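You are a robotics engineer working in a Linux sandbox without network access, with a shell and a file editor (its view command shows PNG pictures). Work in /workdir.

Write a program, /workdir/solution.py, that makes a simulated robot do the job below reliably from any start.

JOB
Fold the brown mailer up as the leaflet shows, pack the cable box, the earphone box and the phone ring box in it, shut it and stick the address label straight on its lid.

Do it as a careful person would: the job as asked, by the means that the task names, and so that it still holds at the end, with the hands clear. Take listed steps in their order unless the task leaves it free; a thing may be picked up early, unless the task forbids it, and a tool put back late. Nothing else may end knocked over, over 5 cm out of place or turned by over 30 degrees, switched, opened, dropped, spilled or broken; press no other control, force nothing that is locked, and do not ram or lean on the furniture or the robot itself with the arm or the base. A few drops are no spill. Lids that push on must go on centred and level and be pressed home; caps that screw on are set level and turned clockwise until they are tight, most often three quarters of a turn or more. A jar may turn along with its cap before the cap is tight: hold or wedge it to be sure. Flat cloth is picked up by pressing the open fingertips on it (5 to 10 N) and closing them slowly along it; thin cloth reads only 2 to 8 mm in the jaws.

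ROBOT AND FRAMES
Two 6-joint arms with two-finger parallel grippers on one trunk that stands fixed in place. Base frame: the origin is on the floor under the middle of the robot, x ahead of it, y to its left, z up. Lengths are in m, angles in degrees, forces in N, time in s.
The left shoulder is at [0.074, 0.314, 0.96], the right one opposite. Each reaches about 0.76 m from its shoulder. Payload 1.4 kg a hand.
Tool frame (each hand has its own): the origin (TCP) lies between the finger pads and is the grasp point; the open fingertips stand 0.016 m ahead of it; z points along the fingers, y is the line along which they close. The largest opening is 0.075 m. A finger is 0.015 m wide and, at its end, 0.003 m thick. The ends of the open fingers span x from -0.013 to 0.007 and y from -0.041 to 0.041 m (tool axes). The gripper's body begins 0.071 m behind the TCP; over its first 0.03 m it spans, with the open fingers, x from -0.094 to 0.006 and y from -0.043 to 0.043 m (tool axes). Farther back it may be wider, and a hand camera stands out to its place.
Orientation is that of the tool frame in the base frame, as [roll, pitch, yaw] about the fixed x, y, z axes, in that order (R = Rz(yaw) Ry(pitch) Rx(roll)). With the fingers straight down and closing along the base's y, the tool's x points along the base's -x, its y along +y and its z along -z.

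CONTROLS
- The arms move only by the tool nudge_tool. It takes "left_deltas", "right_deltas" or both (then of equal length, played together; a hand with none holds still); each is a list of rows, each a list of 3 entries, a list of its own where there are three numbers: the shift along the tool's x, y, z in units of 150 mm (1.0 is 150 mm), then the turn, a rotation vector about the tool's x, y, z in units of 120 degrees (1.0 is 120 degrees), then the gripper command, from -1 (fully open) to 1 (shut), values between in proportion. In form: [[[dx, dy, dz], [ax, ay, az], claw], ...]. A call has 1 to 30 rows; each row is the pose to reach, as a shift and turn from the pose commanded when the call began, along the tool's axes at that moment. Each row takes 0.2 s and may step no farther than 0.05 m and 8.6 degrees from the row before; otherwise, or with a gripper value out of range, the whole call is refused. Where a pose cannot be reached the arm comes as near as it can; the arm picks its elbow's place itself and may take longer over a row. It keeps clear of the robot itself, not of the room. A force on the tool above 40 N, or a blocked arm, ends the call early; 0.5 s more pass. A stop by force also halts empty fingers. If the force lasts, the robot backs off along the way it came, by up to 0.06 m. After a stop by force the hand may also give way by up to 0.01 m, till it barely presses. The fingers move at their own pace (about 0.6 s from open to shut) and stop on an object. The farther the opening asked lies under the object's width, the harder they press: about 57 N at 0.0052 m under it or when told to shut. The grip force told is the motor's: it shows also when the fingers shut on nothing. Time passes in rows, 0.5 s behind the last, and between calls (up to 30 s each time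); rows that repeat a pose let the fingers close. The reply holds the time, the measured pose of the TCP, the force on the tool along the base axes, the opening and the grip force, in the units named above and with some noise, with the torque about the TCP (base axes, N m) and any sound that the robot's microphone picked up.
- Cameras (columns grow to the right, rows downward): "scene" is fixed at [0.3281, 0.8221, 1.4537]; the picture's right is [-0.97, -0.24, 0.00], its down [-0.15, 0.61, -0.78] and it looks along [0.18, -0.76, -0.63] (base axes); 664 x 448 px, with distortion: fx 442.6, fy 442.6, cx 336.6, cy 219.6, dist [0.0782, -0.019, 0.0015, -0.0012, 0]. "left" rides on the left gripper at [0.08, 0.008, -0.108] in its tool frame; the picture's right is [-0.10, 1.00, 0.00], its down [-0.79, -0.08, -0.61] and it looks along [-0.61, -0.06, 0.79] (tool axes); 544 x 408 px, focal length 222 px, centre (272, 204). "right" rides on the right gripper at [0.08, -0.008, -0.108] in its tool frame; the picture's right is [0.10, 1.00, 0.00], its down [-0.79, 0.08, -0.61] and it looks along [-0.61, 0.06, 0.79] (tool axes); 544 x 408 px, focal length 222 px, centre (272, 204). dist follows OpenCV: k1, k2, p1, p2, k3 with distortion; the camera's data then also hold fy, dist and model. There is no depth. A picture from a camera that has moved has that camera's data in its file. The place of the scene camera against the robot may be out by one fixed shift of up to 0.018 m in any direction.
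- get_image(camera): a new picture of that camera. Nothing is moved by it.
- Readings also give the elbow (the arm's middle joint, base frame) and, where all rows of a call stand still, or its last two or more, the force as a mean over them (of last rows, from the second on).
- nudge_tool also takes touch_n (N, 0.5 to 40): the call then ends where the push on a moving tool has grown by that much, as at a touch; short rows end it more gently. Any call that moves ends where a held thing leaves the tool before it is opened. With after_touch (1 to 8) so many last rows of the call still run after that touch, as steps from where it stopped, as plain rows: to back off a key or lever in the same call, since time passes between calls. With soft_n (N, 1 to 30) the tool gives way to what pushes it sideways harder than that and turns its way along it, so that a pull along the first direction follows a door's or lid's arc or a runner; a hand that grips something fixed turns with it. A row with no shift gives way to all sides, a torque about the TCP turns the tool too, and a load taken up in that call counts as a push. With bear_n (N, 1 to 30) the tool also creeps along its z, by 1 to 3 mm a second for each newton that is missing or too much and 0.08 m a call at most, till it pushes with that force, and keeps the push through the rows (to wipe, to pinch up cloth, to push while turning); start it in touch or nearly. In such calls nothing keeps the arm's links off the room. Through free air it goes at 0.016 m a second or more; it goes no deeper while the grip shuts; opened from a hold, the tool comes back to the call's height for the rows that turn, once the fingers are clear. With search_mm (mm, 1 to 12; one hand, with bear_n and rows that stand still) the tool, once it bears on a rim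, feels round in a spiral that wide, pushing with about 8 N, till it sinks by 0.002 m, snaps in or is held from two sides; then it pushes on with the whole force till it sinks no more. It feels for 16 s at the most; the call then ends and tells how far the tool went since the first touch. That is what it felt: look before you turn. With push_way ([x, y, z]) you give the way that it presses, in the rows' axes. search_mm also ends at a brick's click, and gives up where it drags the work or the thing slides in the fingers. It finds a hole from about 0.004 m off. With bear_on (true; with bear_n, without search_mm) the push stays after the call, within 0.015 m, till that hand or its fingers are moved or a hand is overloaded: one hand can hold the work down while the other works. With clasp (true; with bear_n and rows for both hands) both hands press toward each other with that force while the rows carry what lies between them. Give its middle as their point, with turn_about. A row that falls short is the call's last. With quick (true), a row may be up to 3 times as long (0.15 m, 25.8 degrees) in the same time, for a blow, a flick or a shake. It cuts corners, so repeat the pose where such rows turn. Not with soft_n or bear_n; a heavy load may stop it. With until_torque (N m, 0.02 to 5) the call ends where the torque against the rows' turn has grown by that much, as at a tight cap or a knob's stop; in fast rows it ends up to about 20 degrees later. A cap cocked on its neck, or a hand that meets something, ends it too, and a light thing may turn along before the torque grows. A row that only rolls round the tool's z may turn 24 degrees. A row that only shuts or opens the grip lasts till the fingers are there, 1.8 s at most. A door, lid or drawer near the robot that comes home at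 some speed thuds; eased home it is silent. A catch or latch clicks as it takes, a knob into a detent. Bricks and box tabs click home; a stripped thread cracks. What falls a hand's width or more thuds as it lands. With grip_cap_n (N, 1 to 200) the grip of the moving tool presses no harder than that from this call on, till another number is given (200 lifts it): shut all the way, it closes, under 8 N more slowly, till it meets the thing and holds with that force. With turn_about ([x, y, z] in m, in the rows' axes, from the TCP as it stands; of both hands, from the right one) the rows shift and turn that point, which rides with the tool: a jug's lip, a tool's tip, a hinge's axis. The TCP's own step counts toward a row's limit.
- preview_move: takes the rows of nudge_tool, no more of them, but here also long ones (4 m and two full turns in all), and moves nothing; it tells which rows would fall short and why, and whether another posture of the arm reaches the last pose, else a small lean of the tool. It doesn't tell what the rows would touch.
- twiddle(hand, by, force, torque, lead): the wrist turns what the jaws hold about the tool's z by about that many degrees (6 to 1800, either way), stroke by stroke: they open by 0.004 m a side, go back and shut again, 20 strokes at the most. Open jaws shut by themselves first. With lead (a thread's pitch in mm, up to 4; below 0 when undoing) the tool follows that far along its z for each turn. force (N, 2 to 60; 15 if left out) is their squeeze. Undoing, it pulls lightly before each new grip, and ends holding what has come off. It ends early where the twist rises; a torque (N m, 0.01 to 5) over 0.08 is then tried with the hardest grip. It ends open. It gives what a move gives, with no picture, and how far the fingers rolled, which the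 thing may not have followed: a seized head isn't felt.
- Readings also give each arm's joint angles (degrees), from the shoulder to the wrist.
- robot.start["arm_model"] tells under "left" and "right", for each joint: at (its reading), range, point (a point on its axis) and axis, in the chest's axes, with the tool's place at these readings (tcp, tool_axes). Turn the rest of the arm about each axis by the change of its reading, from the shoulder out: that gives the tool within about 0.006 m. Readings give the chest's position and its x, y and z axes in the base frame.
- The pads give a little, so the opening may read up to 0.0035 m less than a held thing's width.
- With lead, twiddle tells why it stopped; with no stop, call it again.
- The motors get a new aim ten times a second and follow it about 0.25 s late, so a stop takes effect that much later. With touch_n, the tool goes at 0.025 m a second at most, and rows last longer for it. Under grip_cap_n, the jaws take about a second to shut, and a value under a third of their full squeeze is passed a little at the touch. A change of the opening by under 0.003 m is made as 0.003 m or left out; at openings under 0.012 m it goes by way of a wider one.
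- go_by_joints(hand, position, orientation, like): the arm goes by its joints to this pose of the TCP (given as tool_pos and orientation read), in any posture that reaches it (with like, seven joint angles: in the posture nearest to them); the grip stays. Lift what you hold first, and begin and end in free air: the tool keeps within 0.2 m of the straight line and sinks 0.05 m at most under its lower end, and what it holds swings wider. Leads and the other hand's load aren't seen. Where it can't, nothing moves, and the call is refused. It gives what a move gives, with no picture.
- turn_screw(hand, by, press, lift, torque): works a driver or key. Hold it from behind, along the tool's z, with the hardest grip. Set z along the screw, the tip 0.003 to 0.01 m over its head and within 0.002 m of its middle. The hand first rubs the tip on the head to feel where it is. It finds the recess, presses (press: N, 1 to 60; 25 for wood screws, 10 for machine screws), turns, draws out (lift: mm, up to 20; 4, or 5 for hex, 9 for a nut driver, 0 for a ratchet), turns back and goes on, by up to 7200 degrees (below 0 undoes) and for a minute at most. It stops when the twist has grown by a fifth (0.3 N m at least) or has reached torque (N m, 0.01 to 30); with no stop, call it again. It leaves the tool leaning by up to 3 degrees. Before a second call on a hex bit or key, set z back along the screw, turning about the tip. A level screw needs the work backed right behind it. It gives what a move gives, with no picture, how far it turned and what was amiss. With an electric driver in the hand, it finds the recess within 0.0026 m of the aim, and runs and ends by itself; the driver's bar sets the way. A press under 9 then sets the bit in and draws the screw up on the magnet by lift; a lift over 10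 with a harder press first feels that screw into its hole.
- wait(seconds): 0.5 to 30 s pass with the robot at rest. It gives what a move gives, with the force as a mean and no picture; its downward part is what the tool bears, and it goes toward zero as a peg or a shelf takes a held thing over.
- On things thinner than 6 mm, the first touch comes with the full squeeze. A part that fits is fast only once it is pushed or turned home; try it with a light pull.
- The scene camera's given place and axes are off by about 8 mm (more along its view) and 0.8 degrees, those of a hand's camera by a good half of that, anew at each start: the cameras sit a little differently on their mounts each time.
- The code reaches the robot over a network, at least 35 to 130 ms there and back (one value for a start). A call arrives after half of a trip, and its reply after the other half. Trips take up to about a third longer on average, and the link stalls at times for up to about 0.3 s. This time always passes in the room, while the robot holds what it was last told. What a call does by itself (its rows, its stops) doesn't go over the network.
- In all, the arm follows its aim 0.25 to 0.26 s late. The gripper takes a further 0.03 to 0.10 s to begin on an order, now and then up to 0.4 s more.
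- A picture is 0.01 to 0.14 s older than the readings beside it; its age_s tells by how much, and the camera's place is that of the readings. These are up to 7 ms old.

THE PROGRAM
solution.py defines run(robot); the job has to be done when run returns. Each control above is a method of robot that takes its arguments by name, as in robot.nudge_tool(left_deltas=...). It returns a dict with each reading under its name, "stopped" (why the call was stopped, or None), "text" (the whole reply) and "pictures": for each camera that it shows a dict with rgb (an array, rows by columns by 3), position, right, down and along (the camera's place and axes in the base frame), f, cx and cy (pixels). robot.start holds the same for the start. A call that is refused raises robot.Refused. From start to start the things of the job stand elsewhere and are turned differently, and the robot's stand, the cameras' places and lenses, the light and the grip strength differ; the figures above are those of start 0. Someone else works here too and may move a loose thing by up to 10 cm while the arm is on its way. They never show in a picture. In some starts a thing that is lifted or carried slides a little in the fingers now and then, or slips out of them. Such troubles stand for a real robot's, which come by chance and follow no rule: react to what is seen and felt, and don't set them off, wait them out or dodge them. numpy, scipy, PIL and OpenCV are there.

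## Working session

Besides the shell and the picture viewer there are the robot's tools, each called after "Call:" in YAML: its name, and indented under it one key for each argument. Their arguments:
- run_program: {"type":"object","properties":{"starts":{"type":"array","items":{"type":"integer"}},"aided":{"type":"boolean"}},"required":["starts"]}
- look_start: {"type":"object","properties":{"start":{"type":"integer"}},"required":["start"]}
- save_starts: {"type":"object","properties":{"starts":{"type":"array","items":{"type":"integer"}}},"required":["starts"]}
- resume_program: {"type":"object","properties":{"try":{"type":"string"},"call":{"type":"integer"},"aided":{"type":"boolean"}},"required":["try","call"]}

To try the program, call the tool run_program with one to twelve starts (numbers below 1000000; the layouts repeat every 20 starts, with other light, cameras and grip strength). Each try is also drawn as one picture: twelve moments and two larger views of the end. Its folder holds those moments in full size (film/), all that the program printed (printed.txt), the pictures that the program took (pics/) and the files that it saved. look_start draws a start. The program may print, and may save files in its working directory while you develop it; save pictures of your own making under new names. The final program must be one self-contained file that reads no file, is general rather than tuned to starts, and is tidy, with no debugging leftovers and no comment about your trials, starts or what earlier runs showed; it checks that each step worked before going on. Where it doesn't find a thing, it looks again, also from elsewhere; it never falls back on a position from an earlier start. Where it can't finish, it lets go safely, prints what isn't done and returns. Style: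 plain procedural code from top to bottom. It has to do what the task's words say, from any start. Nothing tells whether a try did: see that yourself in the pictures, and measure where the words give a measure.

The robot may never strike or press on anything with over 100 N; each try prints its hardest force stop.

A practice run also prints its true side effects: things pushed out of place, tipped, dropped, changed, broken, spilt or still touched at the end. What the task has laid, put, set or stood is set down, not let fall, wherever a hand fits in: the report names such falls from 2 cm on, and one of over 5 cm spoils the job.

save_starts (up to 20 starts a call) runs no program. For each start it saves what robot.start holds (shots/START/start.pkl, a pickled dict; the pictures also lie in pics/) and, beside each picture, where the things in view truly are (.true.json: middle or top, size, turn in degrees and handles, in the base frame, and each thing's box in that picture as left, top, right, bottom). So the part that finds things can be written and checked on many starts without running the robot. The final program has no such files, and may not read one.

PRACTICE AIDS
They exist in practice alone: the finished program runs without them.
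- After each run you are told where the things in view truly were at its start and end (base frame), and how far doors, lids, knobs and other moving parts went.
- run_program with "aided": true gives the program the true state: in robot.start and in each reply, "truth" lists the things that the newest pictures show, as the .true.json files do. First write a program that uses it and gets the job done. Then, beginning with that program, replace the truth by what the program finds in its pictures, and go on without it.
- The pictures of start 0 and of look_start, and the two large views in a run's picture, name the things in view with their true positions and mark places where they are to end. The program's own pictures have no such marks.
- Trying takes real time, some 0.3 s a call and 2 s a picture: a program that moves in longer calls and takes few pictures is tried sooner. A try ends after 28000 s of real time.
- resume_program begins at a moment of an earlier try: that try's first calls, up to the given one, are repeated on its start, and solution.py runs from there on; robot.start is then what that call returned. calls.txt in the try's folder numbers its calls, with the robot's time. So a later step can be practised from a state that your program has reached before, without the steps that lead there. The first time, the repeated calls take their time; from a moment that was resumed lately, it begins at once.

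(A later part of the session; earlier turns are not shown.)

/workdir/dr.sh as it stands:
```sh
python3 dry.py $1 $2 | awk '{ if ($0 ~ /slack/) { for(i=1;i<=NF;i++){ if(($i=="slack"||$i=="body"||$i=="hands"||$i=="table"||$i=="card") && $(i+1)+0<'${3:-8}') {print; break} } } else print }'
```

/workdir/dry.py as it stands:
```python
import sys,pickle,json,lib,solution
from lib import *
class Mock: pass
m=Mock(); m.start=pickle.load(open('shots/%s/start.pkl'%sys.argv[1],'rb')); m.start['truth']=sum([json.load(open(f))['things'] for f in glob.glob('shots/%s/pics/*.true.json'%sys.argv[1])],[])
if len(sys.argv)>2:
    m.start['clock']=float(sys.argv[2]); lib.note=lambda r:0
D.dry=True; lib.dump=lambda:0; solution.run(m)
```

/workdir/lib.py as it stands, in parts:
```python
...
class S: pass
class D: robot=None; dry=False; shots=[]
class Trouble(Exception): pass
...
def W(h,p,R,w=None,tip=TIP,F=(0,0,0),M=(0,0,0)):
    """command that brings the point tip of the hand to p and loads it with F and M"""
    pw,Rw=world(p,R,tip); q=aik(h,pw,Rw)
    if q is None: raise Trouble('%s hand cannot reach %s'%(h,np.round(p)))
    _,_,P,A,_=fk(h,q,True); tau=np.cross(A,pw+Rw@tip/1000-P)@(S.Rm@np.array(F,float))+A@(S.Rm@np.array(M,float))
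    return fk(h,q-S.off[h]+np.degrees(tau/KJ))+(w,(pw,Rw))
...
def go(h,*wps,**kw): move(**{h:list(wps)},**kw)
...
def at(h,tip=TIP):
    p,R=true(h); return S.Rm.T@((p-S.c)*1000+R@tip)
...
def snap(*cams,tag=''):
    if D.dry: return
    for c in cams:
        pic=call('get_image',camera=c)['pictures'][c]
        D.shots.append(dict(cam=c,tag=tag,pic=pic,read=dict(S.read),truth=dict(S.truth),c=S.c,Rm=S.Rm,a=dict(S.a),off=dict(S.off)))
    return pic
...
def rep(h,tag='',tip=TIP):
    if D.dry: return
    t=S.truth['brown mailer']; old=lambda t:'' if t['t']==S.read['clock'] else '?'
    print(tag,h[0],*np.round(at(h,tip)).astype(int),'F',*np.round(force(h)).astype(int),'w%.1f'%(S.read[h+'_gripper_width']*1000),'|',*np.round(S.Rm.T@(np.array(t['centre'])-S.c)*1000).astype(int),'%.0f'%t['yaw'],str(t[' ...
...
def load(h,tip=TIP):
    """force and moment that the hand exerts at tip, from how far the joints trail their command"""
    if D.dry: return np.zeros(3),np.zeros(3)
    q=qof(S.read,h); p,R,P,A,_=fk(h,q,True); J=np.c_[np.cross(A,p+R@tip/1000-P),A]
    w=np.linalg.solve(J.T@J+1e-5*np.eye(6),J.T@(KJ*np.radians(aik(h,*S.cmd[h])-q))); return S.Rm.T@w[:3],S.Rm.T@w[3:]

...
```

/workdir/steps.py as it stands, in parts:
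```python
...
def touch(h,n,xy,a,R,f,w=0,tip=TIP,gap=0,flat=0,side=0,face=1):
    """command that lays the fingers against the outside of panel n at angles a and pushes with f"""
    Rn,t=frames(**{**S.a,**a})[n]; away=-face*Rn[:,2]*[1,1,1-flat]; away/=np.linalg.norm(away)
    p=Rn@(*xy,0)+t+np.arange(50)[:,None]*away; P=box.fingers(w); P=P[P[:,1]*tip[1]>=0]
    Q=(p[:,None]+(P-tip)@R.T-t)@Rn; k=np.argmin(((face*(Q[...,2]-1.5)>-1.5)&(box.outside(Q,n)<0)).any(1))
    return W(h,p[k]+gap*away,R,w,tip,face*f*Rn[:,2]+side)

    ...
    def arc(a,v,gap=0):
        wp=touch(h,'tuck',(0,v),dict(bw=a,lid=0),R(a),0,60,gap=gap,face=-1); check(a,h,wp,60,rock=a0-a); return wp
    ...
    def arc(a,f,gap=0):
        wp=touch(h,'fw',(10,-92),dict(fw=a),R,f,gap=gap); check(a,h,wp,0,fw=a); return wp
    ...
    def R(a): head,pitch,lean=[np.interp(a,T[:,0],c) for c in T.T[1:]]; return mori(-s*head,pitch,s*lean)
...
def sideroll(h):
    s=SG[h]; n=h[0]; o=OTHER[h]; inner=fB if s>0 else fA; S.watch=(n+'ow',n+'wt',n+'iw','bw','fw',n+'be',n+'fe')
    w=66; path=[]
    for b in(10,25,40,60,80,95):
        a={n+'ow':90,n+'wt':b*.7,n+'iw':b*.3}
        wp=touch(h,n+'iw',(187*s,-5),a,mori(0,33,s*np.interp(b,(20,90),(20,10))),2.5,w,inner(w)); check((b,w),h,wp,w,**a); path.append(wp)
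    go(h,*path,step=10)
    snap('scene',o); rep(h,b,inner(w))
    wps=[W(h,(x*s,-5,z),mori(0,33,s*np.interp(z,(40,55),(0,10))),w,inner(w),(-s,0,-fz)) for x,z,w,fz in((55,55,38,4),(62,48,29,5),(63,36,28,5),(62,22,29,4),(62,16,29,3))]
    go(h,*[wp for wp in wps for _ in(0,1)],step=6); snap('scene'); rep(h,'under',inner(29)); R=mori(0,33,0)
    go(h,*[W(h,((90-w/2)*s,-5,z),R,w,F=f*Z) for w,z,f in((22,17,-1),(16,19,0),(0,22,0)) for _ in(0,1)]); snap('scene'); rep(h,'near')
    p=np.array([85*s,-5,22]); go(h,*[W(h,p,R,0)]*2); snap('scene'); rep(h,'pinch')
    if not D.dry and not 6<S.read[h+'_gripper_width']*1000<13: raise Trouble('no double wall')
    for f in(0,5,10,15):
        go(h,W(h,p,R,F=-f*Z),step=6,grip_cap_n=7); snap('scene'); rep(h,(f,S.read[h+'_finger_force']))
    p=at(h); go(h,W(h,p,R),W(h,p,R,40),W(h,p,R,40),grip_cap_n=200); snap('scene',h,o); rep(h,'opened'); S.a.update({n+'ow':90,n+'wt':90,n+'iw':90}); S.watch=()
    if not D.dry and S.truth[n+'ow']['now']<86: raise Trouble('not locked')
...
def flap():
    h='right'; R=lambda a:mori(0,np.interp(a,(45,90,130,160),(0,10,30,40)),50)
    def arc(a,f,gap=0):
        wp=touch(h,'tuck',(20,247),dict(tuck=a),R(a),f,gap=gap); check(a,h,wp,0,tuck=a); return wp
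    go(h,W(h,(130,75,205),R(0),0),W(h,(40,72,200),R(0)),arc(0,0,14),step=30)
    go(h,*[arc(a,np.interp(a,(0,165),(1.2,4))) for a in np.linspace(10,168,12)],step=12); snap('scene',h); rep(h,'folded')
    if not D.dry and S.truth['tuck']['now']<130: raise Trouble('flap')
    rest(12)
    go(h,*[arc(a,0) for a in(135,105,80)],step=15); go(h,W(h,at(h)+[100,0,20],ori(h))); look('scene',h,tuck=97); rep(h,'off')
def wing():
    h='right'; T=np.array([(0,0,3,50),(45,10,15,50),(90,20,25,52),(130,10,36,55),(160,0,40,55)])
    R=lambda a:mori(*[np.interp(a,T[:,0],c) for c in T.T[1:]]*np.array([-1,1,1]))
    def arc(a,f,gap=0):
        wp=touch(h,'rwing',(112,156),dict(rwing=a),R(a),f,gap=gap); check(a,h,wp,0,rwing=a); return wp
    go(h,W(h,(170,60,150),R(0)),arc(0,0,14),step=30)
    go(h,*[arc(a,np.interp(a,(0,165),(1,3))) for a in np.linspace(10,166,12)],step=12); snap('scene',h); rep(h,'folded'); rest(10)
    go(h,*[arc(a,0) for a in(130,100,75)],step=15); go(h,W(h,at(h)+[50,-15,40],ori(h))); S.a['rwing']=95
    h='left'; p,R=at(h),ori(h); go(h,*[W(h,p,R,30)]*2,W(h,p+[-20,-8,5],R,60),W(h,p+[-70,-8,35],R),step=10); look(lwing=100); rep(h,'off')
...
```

Call:
resume_program:
  try: "067_start10"
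  call: 295
  aided: true

```text
start 10: the program ran to its end; ended at 610 s after 95 calls; force stops 0; side effects: ob box lid is still touched; ob box left dust is still touched; ob box flap is still touched; picture: runs/068_start10/film.png
truly, at the start (base frame, m): brown mailer middle [0.42, -0.037, 0.751], turned -96.0 degrees; cable box middle [0.519, 0.364, 0.762], turned 41.0 degrees; brown mailer inside top [0.424, -0.037, 0.753], turned -96.0 degrees; earphone box middle [0.568, 0.303, 0.762], turned 33.0 degrees; phone ring box middle [0.616, 0.242, 0.762], turned 44.0 degrees; address label middle [0.511, -0.415, 0.825], turned -90.0 degrees; brown mailer right front ear middle [0.33, -0.135, 0.751], turned to -0.0 degrees (shut 90.0, open 0.0); brown mailer front wall middle [0.34, -0.028, 0.751], turned to 0.0 degrees (shut 90.0, open 0.0); brown mailer right outer wall middle [0.407, -0.153, 0.751], turned to -0.0 degrees (shut 90.0, open 0.0); brown mailer right wall top middle [0.404, -0.185, 0.751], turned to -0.0 degrees (shut 90.0, open 0.0); brown mailer right inner wall middle [0.4, -0.217, 0.751], turned to -0.0 degrees (shut 90.0, open 0.0); brown mailer left front ear middle [0.353, 0.079, 0.751], turned to -0.0 degrees (shut 90.0, open 0.0); brown mailer right back ear middle [0.487, -0.152, 0.751], turned to 0.0 degrees (shut 90.0, open 0.0); brown mailer back wall middle [0.5, -0.045, 0.751], turned to -0.0 degrees (shut 90.0, open 0.0); brown mailer left outer wall middle [0.433, 0.08, 0.751], turned to -0.0 degrees (shut 90.0, open 0.0); brown mailer left wall top middle [0.436, 0.112, 0.751], turned to -0.0 degrees (shut 90.0, open 0.0)
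truly, at the end (base frame, m): brown mailer middle [0.392, 0.031, 0.752], turned -87.0 degrees; cable box middle [0.388, 0.078, 0.761], turned 4.0 degrees; brown mailer inside top [0.396, 0.032, 0.753], turned -87.0 degrees; earphone box middle [0.391, -0.012, 0.762], turned 3.0 degrees; phone ring box middle [0.391, 0.034, 0.761], turned 3.0 degrees; address label middle [0.511, -0.415, 0.825], turned -90.0 degrees; brown mailer left lid wing middle [0.438, 0.09, 0.86], turned to 172.0 degrees (shut 90.0, open 0.0); brown mailer tuck flap middle [0.447, 0.034, 0.935], turned to -5.0 degrees (shut 90.0, open 0.0); brown mailer lid middle [0.444, 0.034, 0.859], turned to 0.1 degrees (shut 90.0, open 0.0); brown mailer left wall top middle [0.387, 0.116, 0.81], turned to 94.0 degrees (shut 90.0, open 0.0); brown mailer left inner wall middle [0.387, 0.113, 0.781], turned to 85.3 degrees (shut 90.0, open 0.0); brown mailer left outer wall middle [0.387, 0.12, 0.781], turned to 89.5 degrees (shut 90.0, open 0.0); brown mailer back wall middle [0.443, 0.034, 0.781], turned to 90.0 degrees (shut 90.0, open 0.0); brown mailer right lid wing middle [0.45, -0.064, 0.86], turned to -1.4 degrees (shut 90.0, open 0.0); brown mailer front wall middle [0.341, 0.029, 0.781], turned to 89.9 degrees (shut 90.0, open 0.0); brown mailer right wall top middle [0.397, -0.054, 0.81], turned to 82.3 degrees (shut 90.0, open 0.0)
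truly, parts that move: brown mailer right front ear turns from 90 (shut) to 0 (open) degrees: -0 at the start, -0 to 95.4 on the way, 89.4 at the end; brown mailer front wall turns from 90 (shut) to 0 (open) degrees: 0 at the start, 0 to 89.9 on the way, 89.9 at the end; brown mailer right outer wall turns from 90 (shut) to 0 (open) degrees: -0 at the start, -0 to 90.5 on the way, 89.6 at the end; brown mailer right wall top turns from 90 (shut) to 0 (open) degrees: -0 at the start, -0 to 98.9 on the way, 82.3 at the end; brown mailer right inner wall turns from 90 (shut) to 0 (open) degrees: -0 at the start, -0 to 111.4 on the way, 96.9 at the end; brown mailer left front ear turns from 90 (shut) to 0 (open) degrees: -0 at the start, -0 to -0 on the way, -0 at the end; brown mailer right back ear turns from 90 (shut) to 0 (open) degrees: 0 at the start, 0 to 102.6 on the way, 89.5 at the end; brown mailer back wall turns from 90 (shut) to 0 (open) degrees: -0 at the start, -0 to 90 on the way, 90 at the end
resumed /workdir/st/10_501.20.pkl 501.2
== before <lambda> call 296
  best pick -49.0 [211. 161.]
lifted l 0 -28 99 F 0 0 -2 w39.2 | 162 -324 1 -90 0 | bw=89 fw=89?
down l -45 4 16 F 0 0 0 w39.2 | 0 0 1 -90 0 | bw=89 fw=90
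  placed [-45.   1.  11.] 90.0 0
off l -26 -29 121 F -1 0 -2 w46.2 | 0 0 1 -90 0 | bw=89 fw=90
== before <lambda> call 320
  best pick -57.0 [190. 142.]
lifted l 0 -29 97 F 0 2 -1 w41.4 | 128 -305 1 -90 0 | bw=89 fw=90?
down l 43 5 15 F 0 0 2 w41.4 | 0 1 2 -90 0 | bw=89 fw=90
  placed [43. -0. 11.] 89.0 0
off l 24 -31 119 F 2 1 0 w48.4 | 0 0 1 -90 0 | bw=89 fw=90
== before <lambda> call 339
  best pick -46.0 [122.  65.]
  best pick -46.0 [165. 118.]
lifted l -1 -28 94 F 0 0 -1 w39.8 | 47 -304 1 -90 0 | bw=89 fw=90
down l 0 6 22 F -1 -1 5 w39.8 | 1 1 1 -90 0 | bw=89 fw=90
  placed [-3.  2. 11.] 90.0 0
off l -6 -31 118 F 1 1 0 w45.6 | 0 0 1 -90 0 | bw=89 fw=90
== before wingpinch call 362
lid held r 49 51 150 F 0 0 2 w2.2 | 0 0 1 -89 0 | bw=89
45 l -104 30 107 F -1 3 1 w59.4 | 0 -3 2 -88 0 | bw=90 lwing=43
90 l -78 16 109 F -2 -1 1 w59.6 | 0 -3 2 -89 0 | bw=90 lwing=97
140 l -51 35 113 F -1 -1 1 w59.9 | 0 -2 2 -89 0 | bw=90 lwing=156
pinched l -57 49 100 F 0 1 0 w5.6 | -2 -1 2 -88 0 | bw=90 lwing=172
== before flap call 383
folded r 17 88 212 F 4 -1 7 w0.0 | -4 2 2 -87 0 | bw=90 lwing=172 tuck=-5
TROUBLE flap
```

```bash
cd /workdir; cat > last.py <<'E'
import pickle,cv2,numpy as np,sys,glob
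d=glob.glob('runs/%s_*'%sys.argv[1])[0]; Sh=pickle.load(open(d+'/shots.pkl','rb'))
def im(s):
    a=s['pic']['rgb'][...,::-1]
    if s['cam']=='scene':
        p=s['pic']; v=s['c']+[0,0,.08]-np.array(p['position']); u=int(p['cx']+p['f']*(v@p['right'])/(v@p['along'])); w=int(p['cy']+p['f']*(v@p['down'])/(v@p['along']))
        a=cv2.getRectSubPix(np.ascontiguousarray(a),(240,180),(u,w))
    a=cv2.resize(a,(480,360),interpolation=cv2.INTER_CUBIC); a=(255*(a/255.)**.7).astype(np.uint8); cv2.putText(a,'%s %.1f'%(s['cam'],s['read']['clock']),(3,14),0,.5,(0,255,255)); return a
if len(sys.argv)<3: print([(i,s['cam'][0],s['read']['clock']) for i,s in enumerate(Sh)][-40:]); sys.exit()
I=[im(Sh[int(k)]) for k in sys.argv[2:]]; n=3 if len(I)!=4 else 2
while len(I)%n and len(I)>n: I.append(I[0]*0)
cv2.imwrite('v/a.png',np.vstack([np.hstack(I[i:i+n]) for i in range(0,len(I),n)]))
E
python3 last.py 068 -3 -2 -1
```

```text
(no output)
```

View /workdir/v/a.png

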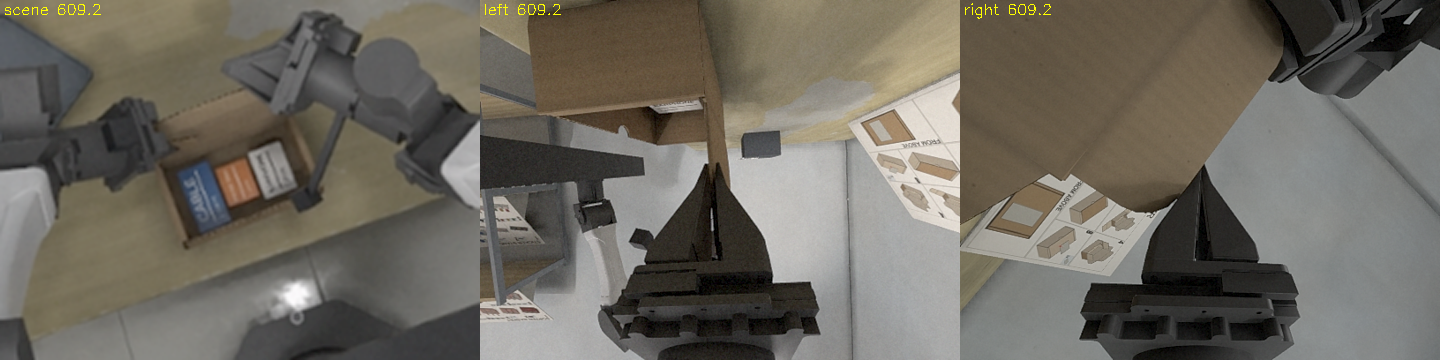

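```bash
cd /workdir; python3 - <<'E'
s=open('steps.py').read()
s=s.replace("np.interp(a,(45,90,130,160),(0,10,30,40)),50)","np.interp(a,(0,70,100,130,160),(-5,-5,10,28,40)),50)").replace("touch(h,'tuck',(20,247)","touch(h,'tuck',(15,241)")
s=s.replace("W(h,(130,75,205),R(0),0),W(h,(40,72,200),R(0))","W(h,(130,75,200),R(0),0),W(h,(40,72,192),R(0))")
s=s.replace("""    go(h,*[arc(a,np.interp(a,(0,165),(1.2,4))) for a in np.linspace(10,168,12)],step=12); snap('scene',h); rep(h,'folded')
""","""    for A in((10,22,34,46),(60,75,90),(105,120,135),(150,168)):
        go(h,*[arc(a,np.interp(a,(0,165),(3,4.5))) for a in A],step=12); snap('scene'); rep(h,A[-1])
""")
s=s.replace("np.interp(a,(0,165),(1,3))) for a in np.linspace(10,166,12)]","np.interp(a,(0,165),(2.2,3.5))) for a in np.linspace(10,166,12)]")
s=s.replace("    go(h,*[arc(a,0) for a in(130,100,75)],step=15); go(h,W(h,at(h)+[50,-15,40]","    if not D.dry and S.truth['rwing']['now']<130: raise Trouble('wing')\n    go(h,*[arc(a,0) for a in(130,100,75)],step=15); go(h,W(h,at(h)+[50,-15,40]")
s=s.replace("for f in(0,5,10,15):","for f in(0,20):")
open('steps.py','w').write(s)
E
sh dr.sh 10 $(grep "^383 " runs/068_start10/calls.txt | cut -d' ' -f2) 3 | sed 's/np.float64(\([0-9]*\)[.0-9]*)/\1/'
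```

```text
resumed /workdir/st/10_600.00.pkl 600.0
== flap
== wing
== shut
== end
```

Call:
resume_program:
  try: "068_start10"
  call: 383
  aided: true

```text
start 10: the program ran to its end; ended at 613 s after 13 calls; force stops 0; side effects: ob box lid is still touched; ob box left dust is still touched; ob box flap is still touched; picture: runs/069_start10/film.png
truly, at the start (base frame, m): brown mailer middle [0.42, -0.037, 0.751], turned -96.0 degrees; cable box middle [0.519, 0.364, 0.762], turned 41.0 degrees; brown mailer inside top [0.424, -0.037, 0.753], turned -96.0 degrees; earphone box middle [0.568, 0.303, 0.762], turned 33.0 degrees; phone ring box middle [0.616, 0.242, 0.762], turned 44.0 degrees; address label middle [0.511, -0.415, 0.825], turned -90.0 degrees; brown mailer right front ear middle [0.33, -0.135, 0.751], turned to -0.0 degrees (shut 90.0, open 0.0); brown mailer front wall middle [0.34, -0.028, 0.751], turned to 0.0 degrees (shut 90.0, open 0.0); brown mailer right outer wall middle [0.407, -0.153, 0.751], turned to -0.0 degrees (shut 90.0, open 0.0); brown mailer right wall top middle [0.404, -0.185, 0.751], turned to -0.0 degrees (shut 90.0, open 0.0); brown mailer right inner wall middle [0.4, -0.217, 0.751], turned to -0.0 degrees (shut 90.0, open 0.0); brown mailer left front ear middle [0.353, 0.079, 0.751], turned to -0.0 degrees (shut 90.0, open 0.0); brown mailer right back ear middle [0.487, -0.152, 0.751], turned to 0.0 degrees (shut 90.0, open 0.0); brown mailer back wall middle [0.5, -0.045, 0.751], turned to -0.0 degrees (shut 90.0, open 0.0); brown mailer left outer wall middle [0.433, 0.08, 0.751], turned to -0.0 degrees (shut 90.0, open 0.0); brown mailer left wall top middle [0.436, 0.112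, 0.751], turned to -0.0 degrees (shut 90.0, open 0.0)
truly, at the end (base frame, m): brown mailer middle [0.386, 0.031, 0.751], turned -90.0 degrees; cable box middle [0.385, 0.078, 0.761], turned 0.0 degrees; brown mailer inside top [0.39, 0.031, 0.753], turned -90.0 degrees; earphone box middle [0.383, -0.012, 0.762], turned -1.0 degrees; phone ring box middle [0.386, 0.033, 0.761], turned -1.0 degrees; address label middle [0.511, -0.415, 0.825], turned -90.0 degrees; brown mailer left lid wing middle [0.433, 0.087, 0.86], turned to 172.0 degrees (shut 90.0, open 0.0); brown mailer tuck flap middle [0.431, 0.031, 0.934], turned to 6.8 degrees (shut 90.0, open 0.0); brown mailer lid middle [0.436, 0.031, 0.859], turned to 0.9 degrees (shut 90.0, open 0.0); brown mailer left wall top middle [0.387, 0.116, 0.809], turned to 94.0 degrees (shut 90.0, open 0.0); brown mailer left inner wall middle [0.387, 0.112, 0.781], turned to 85.3 degrees (shut 90.0, open 0.0); brown mailer left outer wall middle [0.387, 0.119, 0.781], turned to 89.5 degrees (shut 90.0, open 0.0); brown mailer right lid wing middle [0.436, -0.068, 0.86], turned to -1.4 degrees (shut 90.0, open 0.0); brown mailer back wall middle [0.438, 0.031, 0.781], turned to 90.4 degrees (shut 90.0, open 0.0); brown mailer front wall middle [0.335, 0.031, 0.78], turned to 89.9 degrees (shut 90.0, open 0.0); brown mailer right wall top middle [0.386, -0.054, 0.81], turned to 82.3 degrees (shut 90.0, open 0.0)
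truly, parts that move: brown mailer right front ear turns from 90 (shut) to 0 (open) degrees: -0 at the start, -0 to 89.5 on the way, 89.4 at the end; brown mailer front wall turns from 90 (shut) to 0 (open) degrees: 0 at the start, 0 to 89.9 on the way, 89.9 at the end; brown mailer right outer wall turns from 90 (shut) to 0 (open) degrees: -0 at the start, -0 to 89.6 on the way, 89.6 at the end; brown mailer right wall top turns from 90 (shut) to 0 (open) degrees: -0 at the start, -0 to 82.3 on the way, 82.3 at the end; brown mailer right inner wall turns from 90 (shut) to 0 (open) degrees: -0 at the start, -0 to 96.9 on the way, 96.9 at the end; brown mailer left front ear turns from 90 (shut) to 0 (open) degrees: -0 at the start, -0 to -0 on the way, -0 at the end; brown mailer right back ear turns from 90 (shut) to 0 (open) degrees: 0 at the start, 0 to 89.5 on the way, 89.5 at the end; brown mailer back wall turns from 90 (shut) to 0 (open) degrees: -0 at the start, -0 to 90.5 on the way, 90.4 at the end
resumed /workdir/st/10_600.00.pkl 600.0
== before flap call 384
46 r 19 47 184 F 1 3 0 w0.0 | -1 -3 1 -89 0 | bw=90 lwing=172 tuck=7
90 r 23 49 164 F 1 6 5 w0.0 | -1 -5 2 -91 0 | bw=90 lwing=172 tuck=7
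135 r 32 76 174 F 4 4 7 w0.0 | -2 -5 1 -91 0 | bw=90 lwing=172 tuck=7
168 r 34 92 181 F 5 2 4 w0.0 | -4 -4 2 -90 0 | bw=90 lwing=172 tuck=7
TROUBLE flap
```

```bash
cd /workdir && ls && wc -l *.py && cat lib.py
```

```text
__pycache__
bound.pkl
box.py
c1.py
c2.py
c3.py
c4.py
c5.py
cal.py
cal_10.json
cal_7.json
d1.py
d2.py
d3.py
d4.py
d5.py
d6.py
dev.py
dr.sh
dry.py
e1.py
e2.py
e3.py
fit0.py
geo.py
geo0.py
k1.py
kin.py
last.py
lib.py
mont.py
pics
rect.py
runs
shots
solution.py
sph.npy
st
start0
steps.py
steps_old.py
t1.py
t2.py
t3.pkl
t3.py
t4.pkl
t4.py
t5.pkl
t5.py
t6.py
t7.py
t8.py
tex.npy
v
   64 box.py
   17 c1.py
   39 c2.py
   10 c3.py
   32 c4.py
   49 c5.py
   72 cal.py
   17 d1.py
   13 d2.py
   22 d3.py
    9 d4.py
   14 d5.py
   26 d6.py
  167 dev.py
    7 dry.py
   19 e1.py
   14 e2.py
   27 e3.py
   52 fit0.py
   28 geo.py
   25 geo0.py
   15 k1.py
   60 kin.py
   12 last.py
  177 lib.py
   20 mont.py
   30 rect.py
    3 solution.py
  229 steps.py
   74 steps_old.py
    9 t1.py
   16 t2.py
   32 t3.py
   58 t4.py
   29 t5.py
   23 t6.py
   33 t7.py
   22 t8.py
 1565 total
import sys, numpy as np, re, pickle, os, glob, json, itertools
from kin import *
from cal import fk,qof,mount,crease_obs,crease_res,least_squares
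from geo import boxes,sat,BODY,TABLE,sub,KJ
import box
from box import on,frames,held
np.set_printoptions(precision=3,suppress=True,linewidth=200)
H=('left','right'); SG={'left':-1,'right':1}; OTHER={'left':'right','right':'left'}
DOWN=rpy([180,0,180]); TIP=np.array([0,0,16.]); GP=np.array([0,0,4.])
class S: pass
class D: robot=None; dry=False; shots=[]
class Trouble(Exception): pass
NAMES={'front wall':'fw','back wall':'bw','lid':'lid','tuck flap':'tuck'}
for s in('left','right'):
    for a,b in(('front ear','fe'),('back ear','be'),('outer wall','ow'),('wall top','wt'),('inner wall','iw'),('lid wing','wing')): NAMES[s+' '+a]=s[0]+b
def call(name,**k):
    r=getattr(D.robot,name)(**k); S.n+=1; note(r)
    for l in r['text'].split('\n'):
        if re.search('click|sound|hear|thud|crack|snap',l): print('   SOUND',S.n,l[:120])
    return r
def note(r):
    if 'left_tool_pos' in r: S.read={k:v for k,v in r.items() if k not in('pictures','truth')}
    new={NAMES.get(t['name'][13:],t['name']):dict(t,t=S.read['clock']) for t in r.get('truth',[])}; S.truth.update(new)
    if 'brown mailer' in new and new['brown mailer']['tilt']<2:
        b=new['brown mailer']; Rb=rot([0,0,1],b['yaw'])
        for n,kids,e in(('bw',('lid','lbe','rbe'),(0,1,0)),('fw',('lfe','rfe'),(0,-1,0)),('low',('lwt',),(-1,0,0)),('row',('rwt',),(1,0,0))):
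            k=next((k for k in kids if k in new),None)
            if n not in new and k:
                p=Rb.T@(np.array(new[k]['pivot'])-b['centre'])*1000; S.truth[n]=dict(t=S.read['clock'],now=(np.degrees(np.arctan2(p[2],p@e-(51.5 if e[1] else 88.3)))+90)%360-90)
def meas(h): return np.array(S.read[h+'_tool_pos']),rpy(S.read[h+'_orientation'])
def init(robot,key):
    D.robot=robot; D.key=key
    if robot.start['clock']>0.5:
        f=max(glob.glob('/workdir/st/%s_*.pkl'%key),key=lambda f:(abs(float(f[:-4].split('_')[-1])-robot.start['clock'])<.26,os.path.getmtime(f)))
        for k,v in pickle.load(open(f,'rb')).items(): setattr(S,k,v)
        print('resumed',f,robot.start['clock']); note(robot.start); return
    S.n=0;S.truth={};S.step=0;S.a={};S.off={h:np.zeros(6) for h in H}; note(robot.start)
    S.cmd={h:meas(h) for h in H}; S.w={h:75. for h in H}; S.pose={}
    t=S.truth['brown mailer']; S.c=np.array(t['centre'][:2]+[.75]); S.Rm=rot([0,0,1],t['yaw'])
def mark(name):
    if D.dry: print('==',name); return
    call('wait',seconds=.5); print('== before',name,'call',S.n)
    pickle.dump({k:v for k,v in vars(S).items() if k[0]!='_'},open('/workdir/st/%s_%.2f.pkl'%(D.key,S.read['clock']),'wb'))
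def mori(head=0,pitch=0,lean=0): return rot([0,0,1],90+head)@rot([1,0,0],lean)@rot([0,1,0],-pitch)@DOWN
def fA(w): return np.array([0,-w/2,16.])
def fB(w): return np.array([0,w/2,16.])
def world(p,R,tip): return S.c+S.Rm@(np.array(p,float)-R@tip)/1000,S.Rm@R
def W(h,p,R,w=None,tip=TIP,F=(0,0,0),M=(0,0,0)):
    """command that brings the point tip of the hand to p and loads it with F and M"""
    pw,Rw=world(p,R,tip); q=aik(h,pw,Rw)
    if q is None: raise Trouble('%s hand cannot reach %s'%(h,np.round(p)))
    _,_,P,A,_=fk(h,q,True); tau=np.cross(A,pw+Rw@tip/1000-P)@(S.Rm@np.array(F,float))+A@(S.Rm@np.array(M,float))
    return fk(h,q-S.off[h]+np.degrees(tau/KJ))+(w,(pw,Rw))
def compliance(h,p,R,tip):
    pw,Rw=world(p,R,tip); _,_,P,A,_=fk(h,aik(h,pw,Rw),True); J=S.Rm.T@np.cross(A,pw+Rw@tip/1000-P).T; return 1000*(J/KJ)@J.T
def dense(p0,R0,w0,wps,step,ang):
    out=[]
    for wp in wps:
        p,R=wp[:2]; w=w0 if wp[2] is None else wp[2]
        rv=Rot.from_matrix(R0.T@R).as_rotvec(degrees=True)
        n=int(max(1,np.ceil(np.linalg.norm(p-p0)*1000/step),np.ceil(np.linalg.norm(rv)/ang)))
        out+=[(p0+(p-p0)*k/n,R0@Rot.from_rotvec(rv*k/n,degrees=True).as_matrix(),w) for k in range(1,n+1)]
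        p0,R0,w0=p,R,w
    return out
def audit(P):
    m=dict(slack=99,body=99,hands=99)
    for k in range(max(map(len,P.values()))):
        at={h:P[h][k] if h in P else S.cmd[h]+(S.w[h],) for h in H}; sl={h:slack(h,*at[h][:2]) for h in H}
        m['slack']=min(m['slack'],*[sl[h] for h in P])
        if min(sl.values())<-50: continue
        B={h:boxes(h,*at[h]) for h in H}
        m['hands']=min(m['hands'],sat(B['left'],B['right'])); m['body']=min(m['body'],*[sat(sub(B[h],slice(0,9)),BODY) for h in P])
    return m
def move(left=None,right=None,step=30,ang=7,**kw):
    I={h:w for h,w in(('left',left),('right',right)) if w}
    P={h:dense(*S.cmd[h],S.w[h],w,step,ang) for h,w in I.items()}; n=max(map(len,P.values()))
    for h in P: P[h]+=[P[h][-1]]*(n-len(P[h]))
    m=audit(P)
    if m['slack']<3 or min(m['body'],m['hands'])<5: print('  !!',list(P),{k:round(float(v)) for k,v in m.items()})
    if D.dry and step>=25:
        Q=box.sheet(frames(**S.a))@S.Rm.T+1000*S.c
        for h in P:
            g=[]
            for p,R,w in P[h]:
                if slack(h,p,R)>-20: c,A,e=sub(boxes(h,p,R,w),slice(1,None)); g.append((abs(np.einsum('kni,kij->knj',Q-c[:,None],A))-e[:,None]).max(2).min())
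            if g and min(g[1:-2],default=99)<4: print('  transit',h,sys._getframe(2).f_code.co_name,sys._getframe(2).f_lineno,np.round(g).astype(int).clip(-99,99)[-14:])
    i=0
    while i<n:
        j=min(n,i+30)
        for h in P:
            j=next((k for k in range(i,j) if np.trace(S.cmd[h][1].T@P[h][k][1])<0.15),j)
        a={h+'_deltas':[[(S.cmd[h][1].T@(p-S.cmd[h][0])/.15).tolist(),(Rot.from_matrix(S.cmd[h][1].T@R).as_rotvec(degrees=True)/120).tolist(),float(1-w/37.5)] for p,R,w in P[h][i:j]] for h in P}
        if not D.dry:
            if min(m['body'],m['hands'])<5 or m['slack']<3:
                t=call('preview_move',**a)['text']
                if 'fall short' in t: raise Trouble(t[:200])
            r=call('nudge_tool',**a,**kw)
            extra={k:r[k] for k in r if not k.startswith(('left_','right_','chest','stopped')) and k not in('text','clock','truth','pictures') and 'allow' not in k and 'stops so far' not in k}
            if extra: print('   extra:',extra)
            if r['stopped'] and 'left the tool' in r['stopped']:
                print('   ',r['stopped'][:60]); k=i+int(re.search(r'row (\d+)',r['stopped']).group(1))-1
                for h in P: S.cmd[h]=meas(h); P[h]=dense(*S.cmd[h],S.w[h],P[h][k:],step+1,ang+.5)
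                i,n=0,max(map(len,P.values()))
                for h in P: P[h]+=[P[h][-1]]*(n-len(P[h]))
                continue
            if r['stopped'] or 'out of reach' in r['text']: raise Trouble('stopped: %s'%r['stopped'])
        for h in P: S.cmd[h]=P[h][j-1][:2]; S.w[h]=P[h][j-1][2]
        i=j
    for h in I: S.pose[h]=I[h][-1][3]
def go(h,*wps,**kw): move(**{h:list(wps)},**kw)
def true(h): return S.pose[h] if D.dry else fk(h,qof(S.read,h)+S.off[h])
def at(h,tip=TIP):
    p,R=true(h); return S.Rm.T@((p-S.c)*1000+R@tip)
def ori(h): return S.Rm.T@true(h)[1]
def force(h): return S.Rm.T@np.array(S.read[h+'_ft_force'])
def snap(*cams,tag=''):
    if D.dry: return
    for c in cams:
        pic=call('get_image',camera=c)['pictures'][c]
        D.shots.append(dict(cam=c,tag=tag,pic=pic,read=dict(S.read),truth=dict(S.truth),c=S.c,Rm=S.Rm,a=dict(S.a),off=dict(S.off)))
    return pic
def dump(): pickle.dump(D.shots,open('shots.pkl','wb'))
def rep(h,tag='',tip=TIP):
    if D.dry: return
    t=S.truth['brown mailer']; old=lambda t:'' if t['t']==S.read['clock'] else '?'
    print(tag,h[0],*np.round(at(h,tip)).astype(int),'F',*np.round(force(h)).astype(int),'w%.1f'%(S.read[h+'_gripper_width']*1000),'|',*np.round(S.Rm.T@(np.array(t['centre'])-S.c)*1000).astype(int),'%.0f'%t['yaw'],str(t['tilt'])+old(t),'|',*['%s=%.0f%s'%(n,t['now'],old(t)) for n,t in sorted(S.truth.items()) if n in box.PAN and abs(t['now'])>1.5 and (not S.watch or n in S.watch)])
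S.watch=()
def look(*cams,**expect):
    S.a.update(expect)
    if D.dry: return
    snap(*(cams or('scene','left','right')),tag='look'); t=S.truth['brown mailer']
    S.Rm=rot([0,0,1],t['yaw']); S.c=np.array(t['centre'][:2]+[.75])
    if 'rock' in expect: S.a['rock']=t['tilt']; S.c+=S.Rm[:,1]*.0515*(np.cos(np.radians(t['tilt']))-1)
    S.a.update({n:t['now'] for n,t in S.truth.items() if n in box.PAN and t['t']==S.read['clock']})
def absolute(h,p,R,w=None): return fk(h,aik(h,np.array(p),R)-S.off[h])+(w,(np.array(p),R))
def park(*hs): move(**{h:[absolute(h,(.27,-.33*SG[h],1.0),rot([0,0,1],30*SG[h])@DOWN)] for h in hs},step=45,ang=8)
def calibrate(key): S.off={h:np.array(v) for h,v in json.load(open('/workdir/cal_%s.json'%key)).items()}
def runsteps(robot,key,steps):
    init(robot,key)
    try:
        for k,f in enumerate(steps):
            if k<S.step: continue
            S.step=k; mark(f.__name__); f()
        S.step=len(steps); mark('end')
    except Trouble as e: print('TROUBLE',e)
    snap('scene','left','right'); dump()
def room(h,wp,w,others=(),states=(),skip=()):
    """margins (mm) of a command: joints, robot's body, other hand, table, card"""
    m=[3*slack(h,*wp[:2])]
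    if m[0]<0: return m
    b=boxes(h,*wp[:2],w); p,R=wp[3]
    return m+[sat(sub(b,slice(0,9)),BODY),min([sat(b,o) for o in others],default=99),2*sat(sub(boxes(h,p,R,w),slice(2,None)),TABLE),
              min([2*armgap(h,p,R,w,F)[0] for F in states],default=99)]
def armgap(h,p,R,w,F):
    """gap (mm) between the card and the arm behind the fingers"""
    c,A,e=sub(boxes(h,p,R,w),slice(2,None)); P=box.sheet(F)@S.Rm.T+1000*S.c
    d=(abs(np.einsum('kni,kij->knj',P-c[:,None],A))-e[:,None]).max(2).min(1); return d.min(),d.argmin()+2
def check(tag,h,wp,w,other=None,**a):
    if not D.dry: return
    F=frames(**{**S.a,**a}); o=OTHER[h]; p,R=wp[3]; P=(box.fingers(w)@R.T+(p-S.c)*1000)@S.Rm
    m=room(h,wp,w,[boxes(o,*(other or S.cmd[o])[:2],S.w[o])])
    print('  ',tag,'slack %.0f'%(m[0]/3),*(['body %.0f hands %.0f table %.0f'%(m[1],m[2],m[3]/2),'card %.0f(%d)'%armgap(h,p,R,w,F),'fingers',*['%s:%.0f'%(n,d) for n in box.PAN for d in[box.pdist(P,n,F).min()] if d<10]] if m[0]>0 else []))
def best(options,margins,label=''):
    def score(o):
        try: m=margins(o)
        except Trouble: return -99,[]
        return min(m)+.02*np.minimum(m,40).sum(),m
    (s,m),o=max(((score(o),o) for o in options),key=lambda t:t[0][0]); print('  best',label,o,np.round(m)); return o
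def shapes(h,wps,w): return [boxes(h,*wp[:2],w) for wp in wps]
def load(h,tip=TIP):
    """force and moment that the hand exerts at tip, from how far the joints trail their command"""
    if D.dry: return np.zeros(3),np.zeros(3)
    q=qof(S.read,h); p,R,P,A,_=fk(h,q,True); J=np.c_[np.cross(A,p+R@tip/1000-P),A]
    w=np.linalg.solve(J.T@J+1e-5*np.eye(6),J.T@(KJ*np.radians(aik(h,*S.cmd[h])-q))); return S.Rm.T@w[:3],S.Rm.T@w[3:]

def rest(t):
    if not D.dry: call('wait',seconds=t)
```

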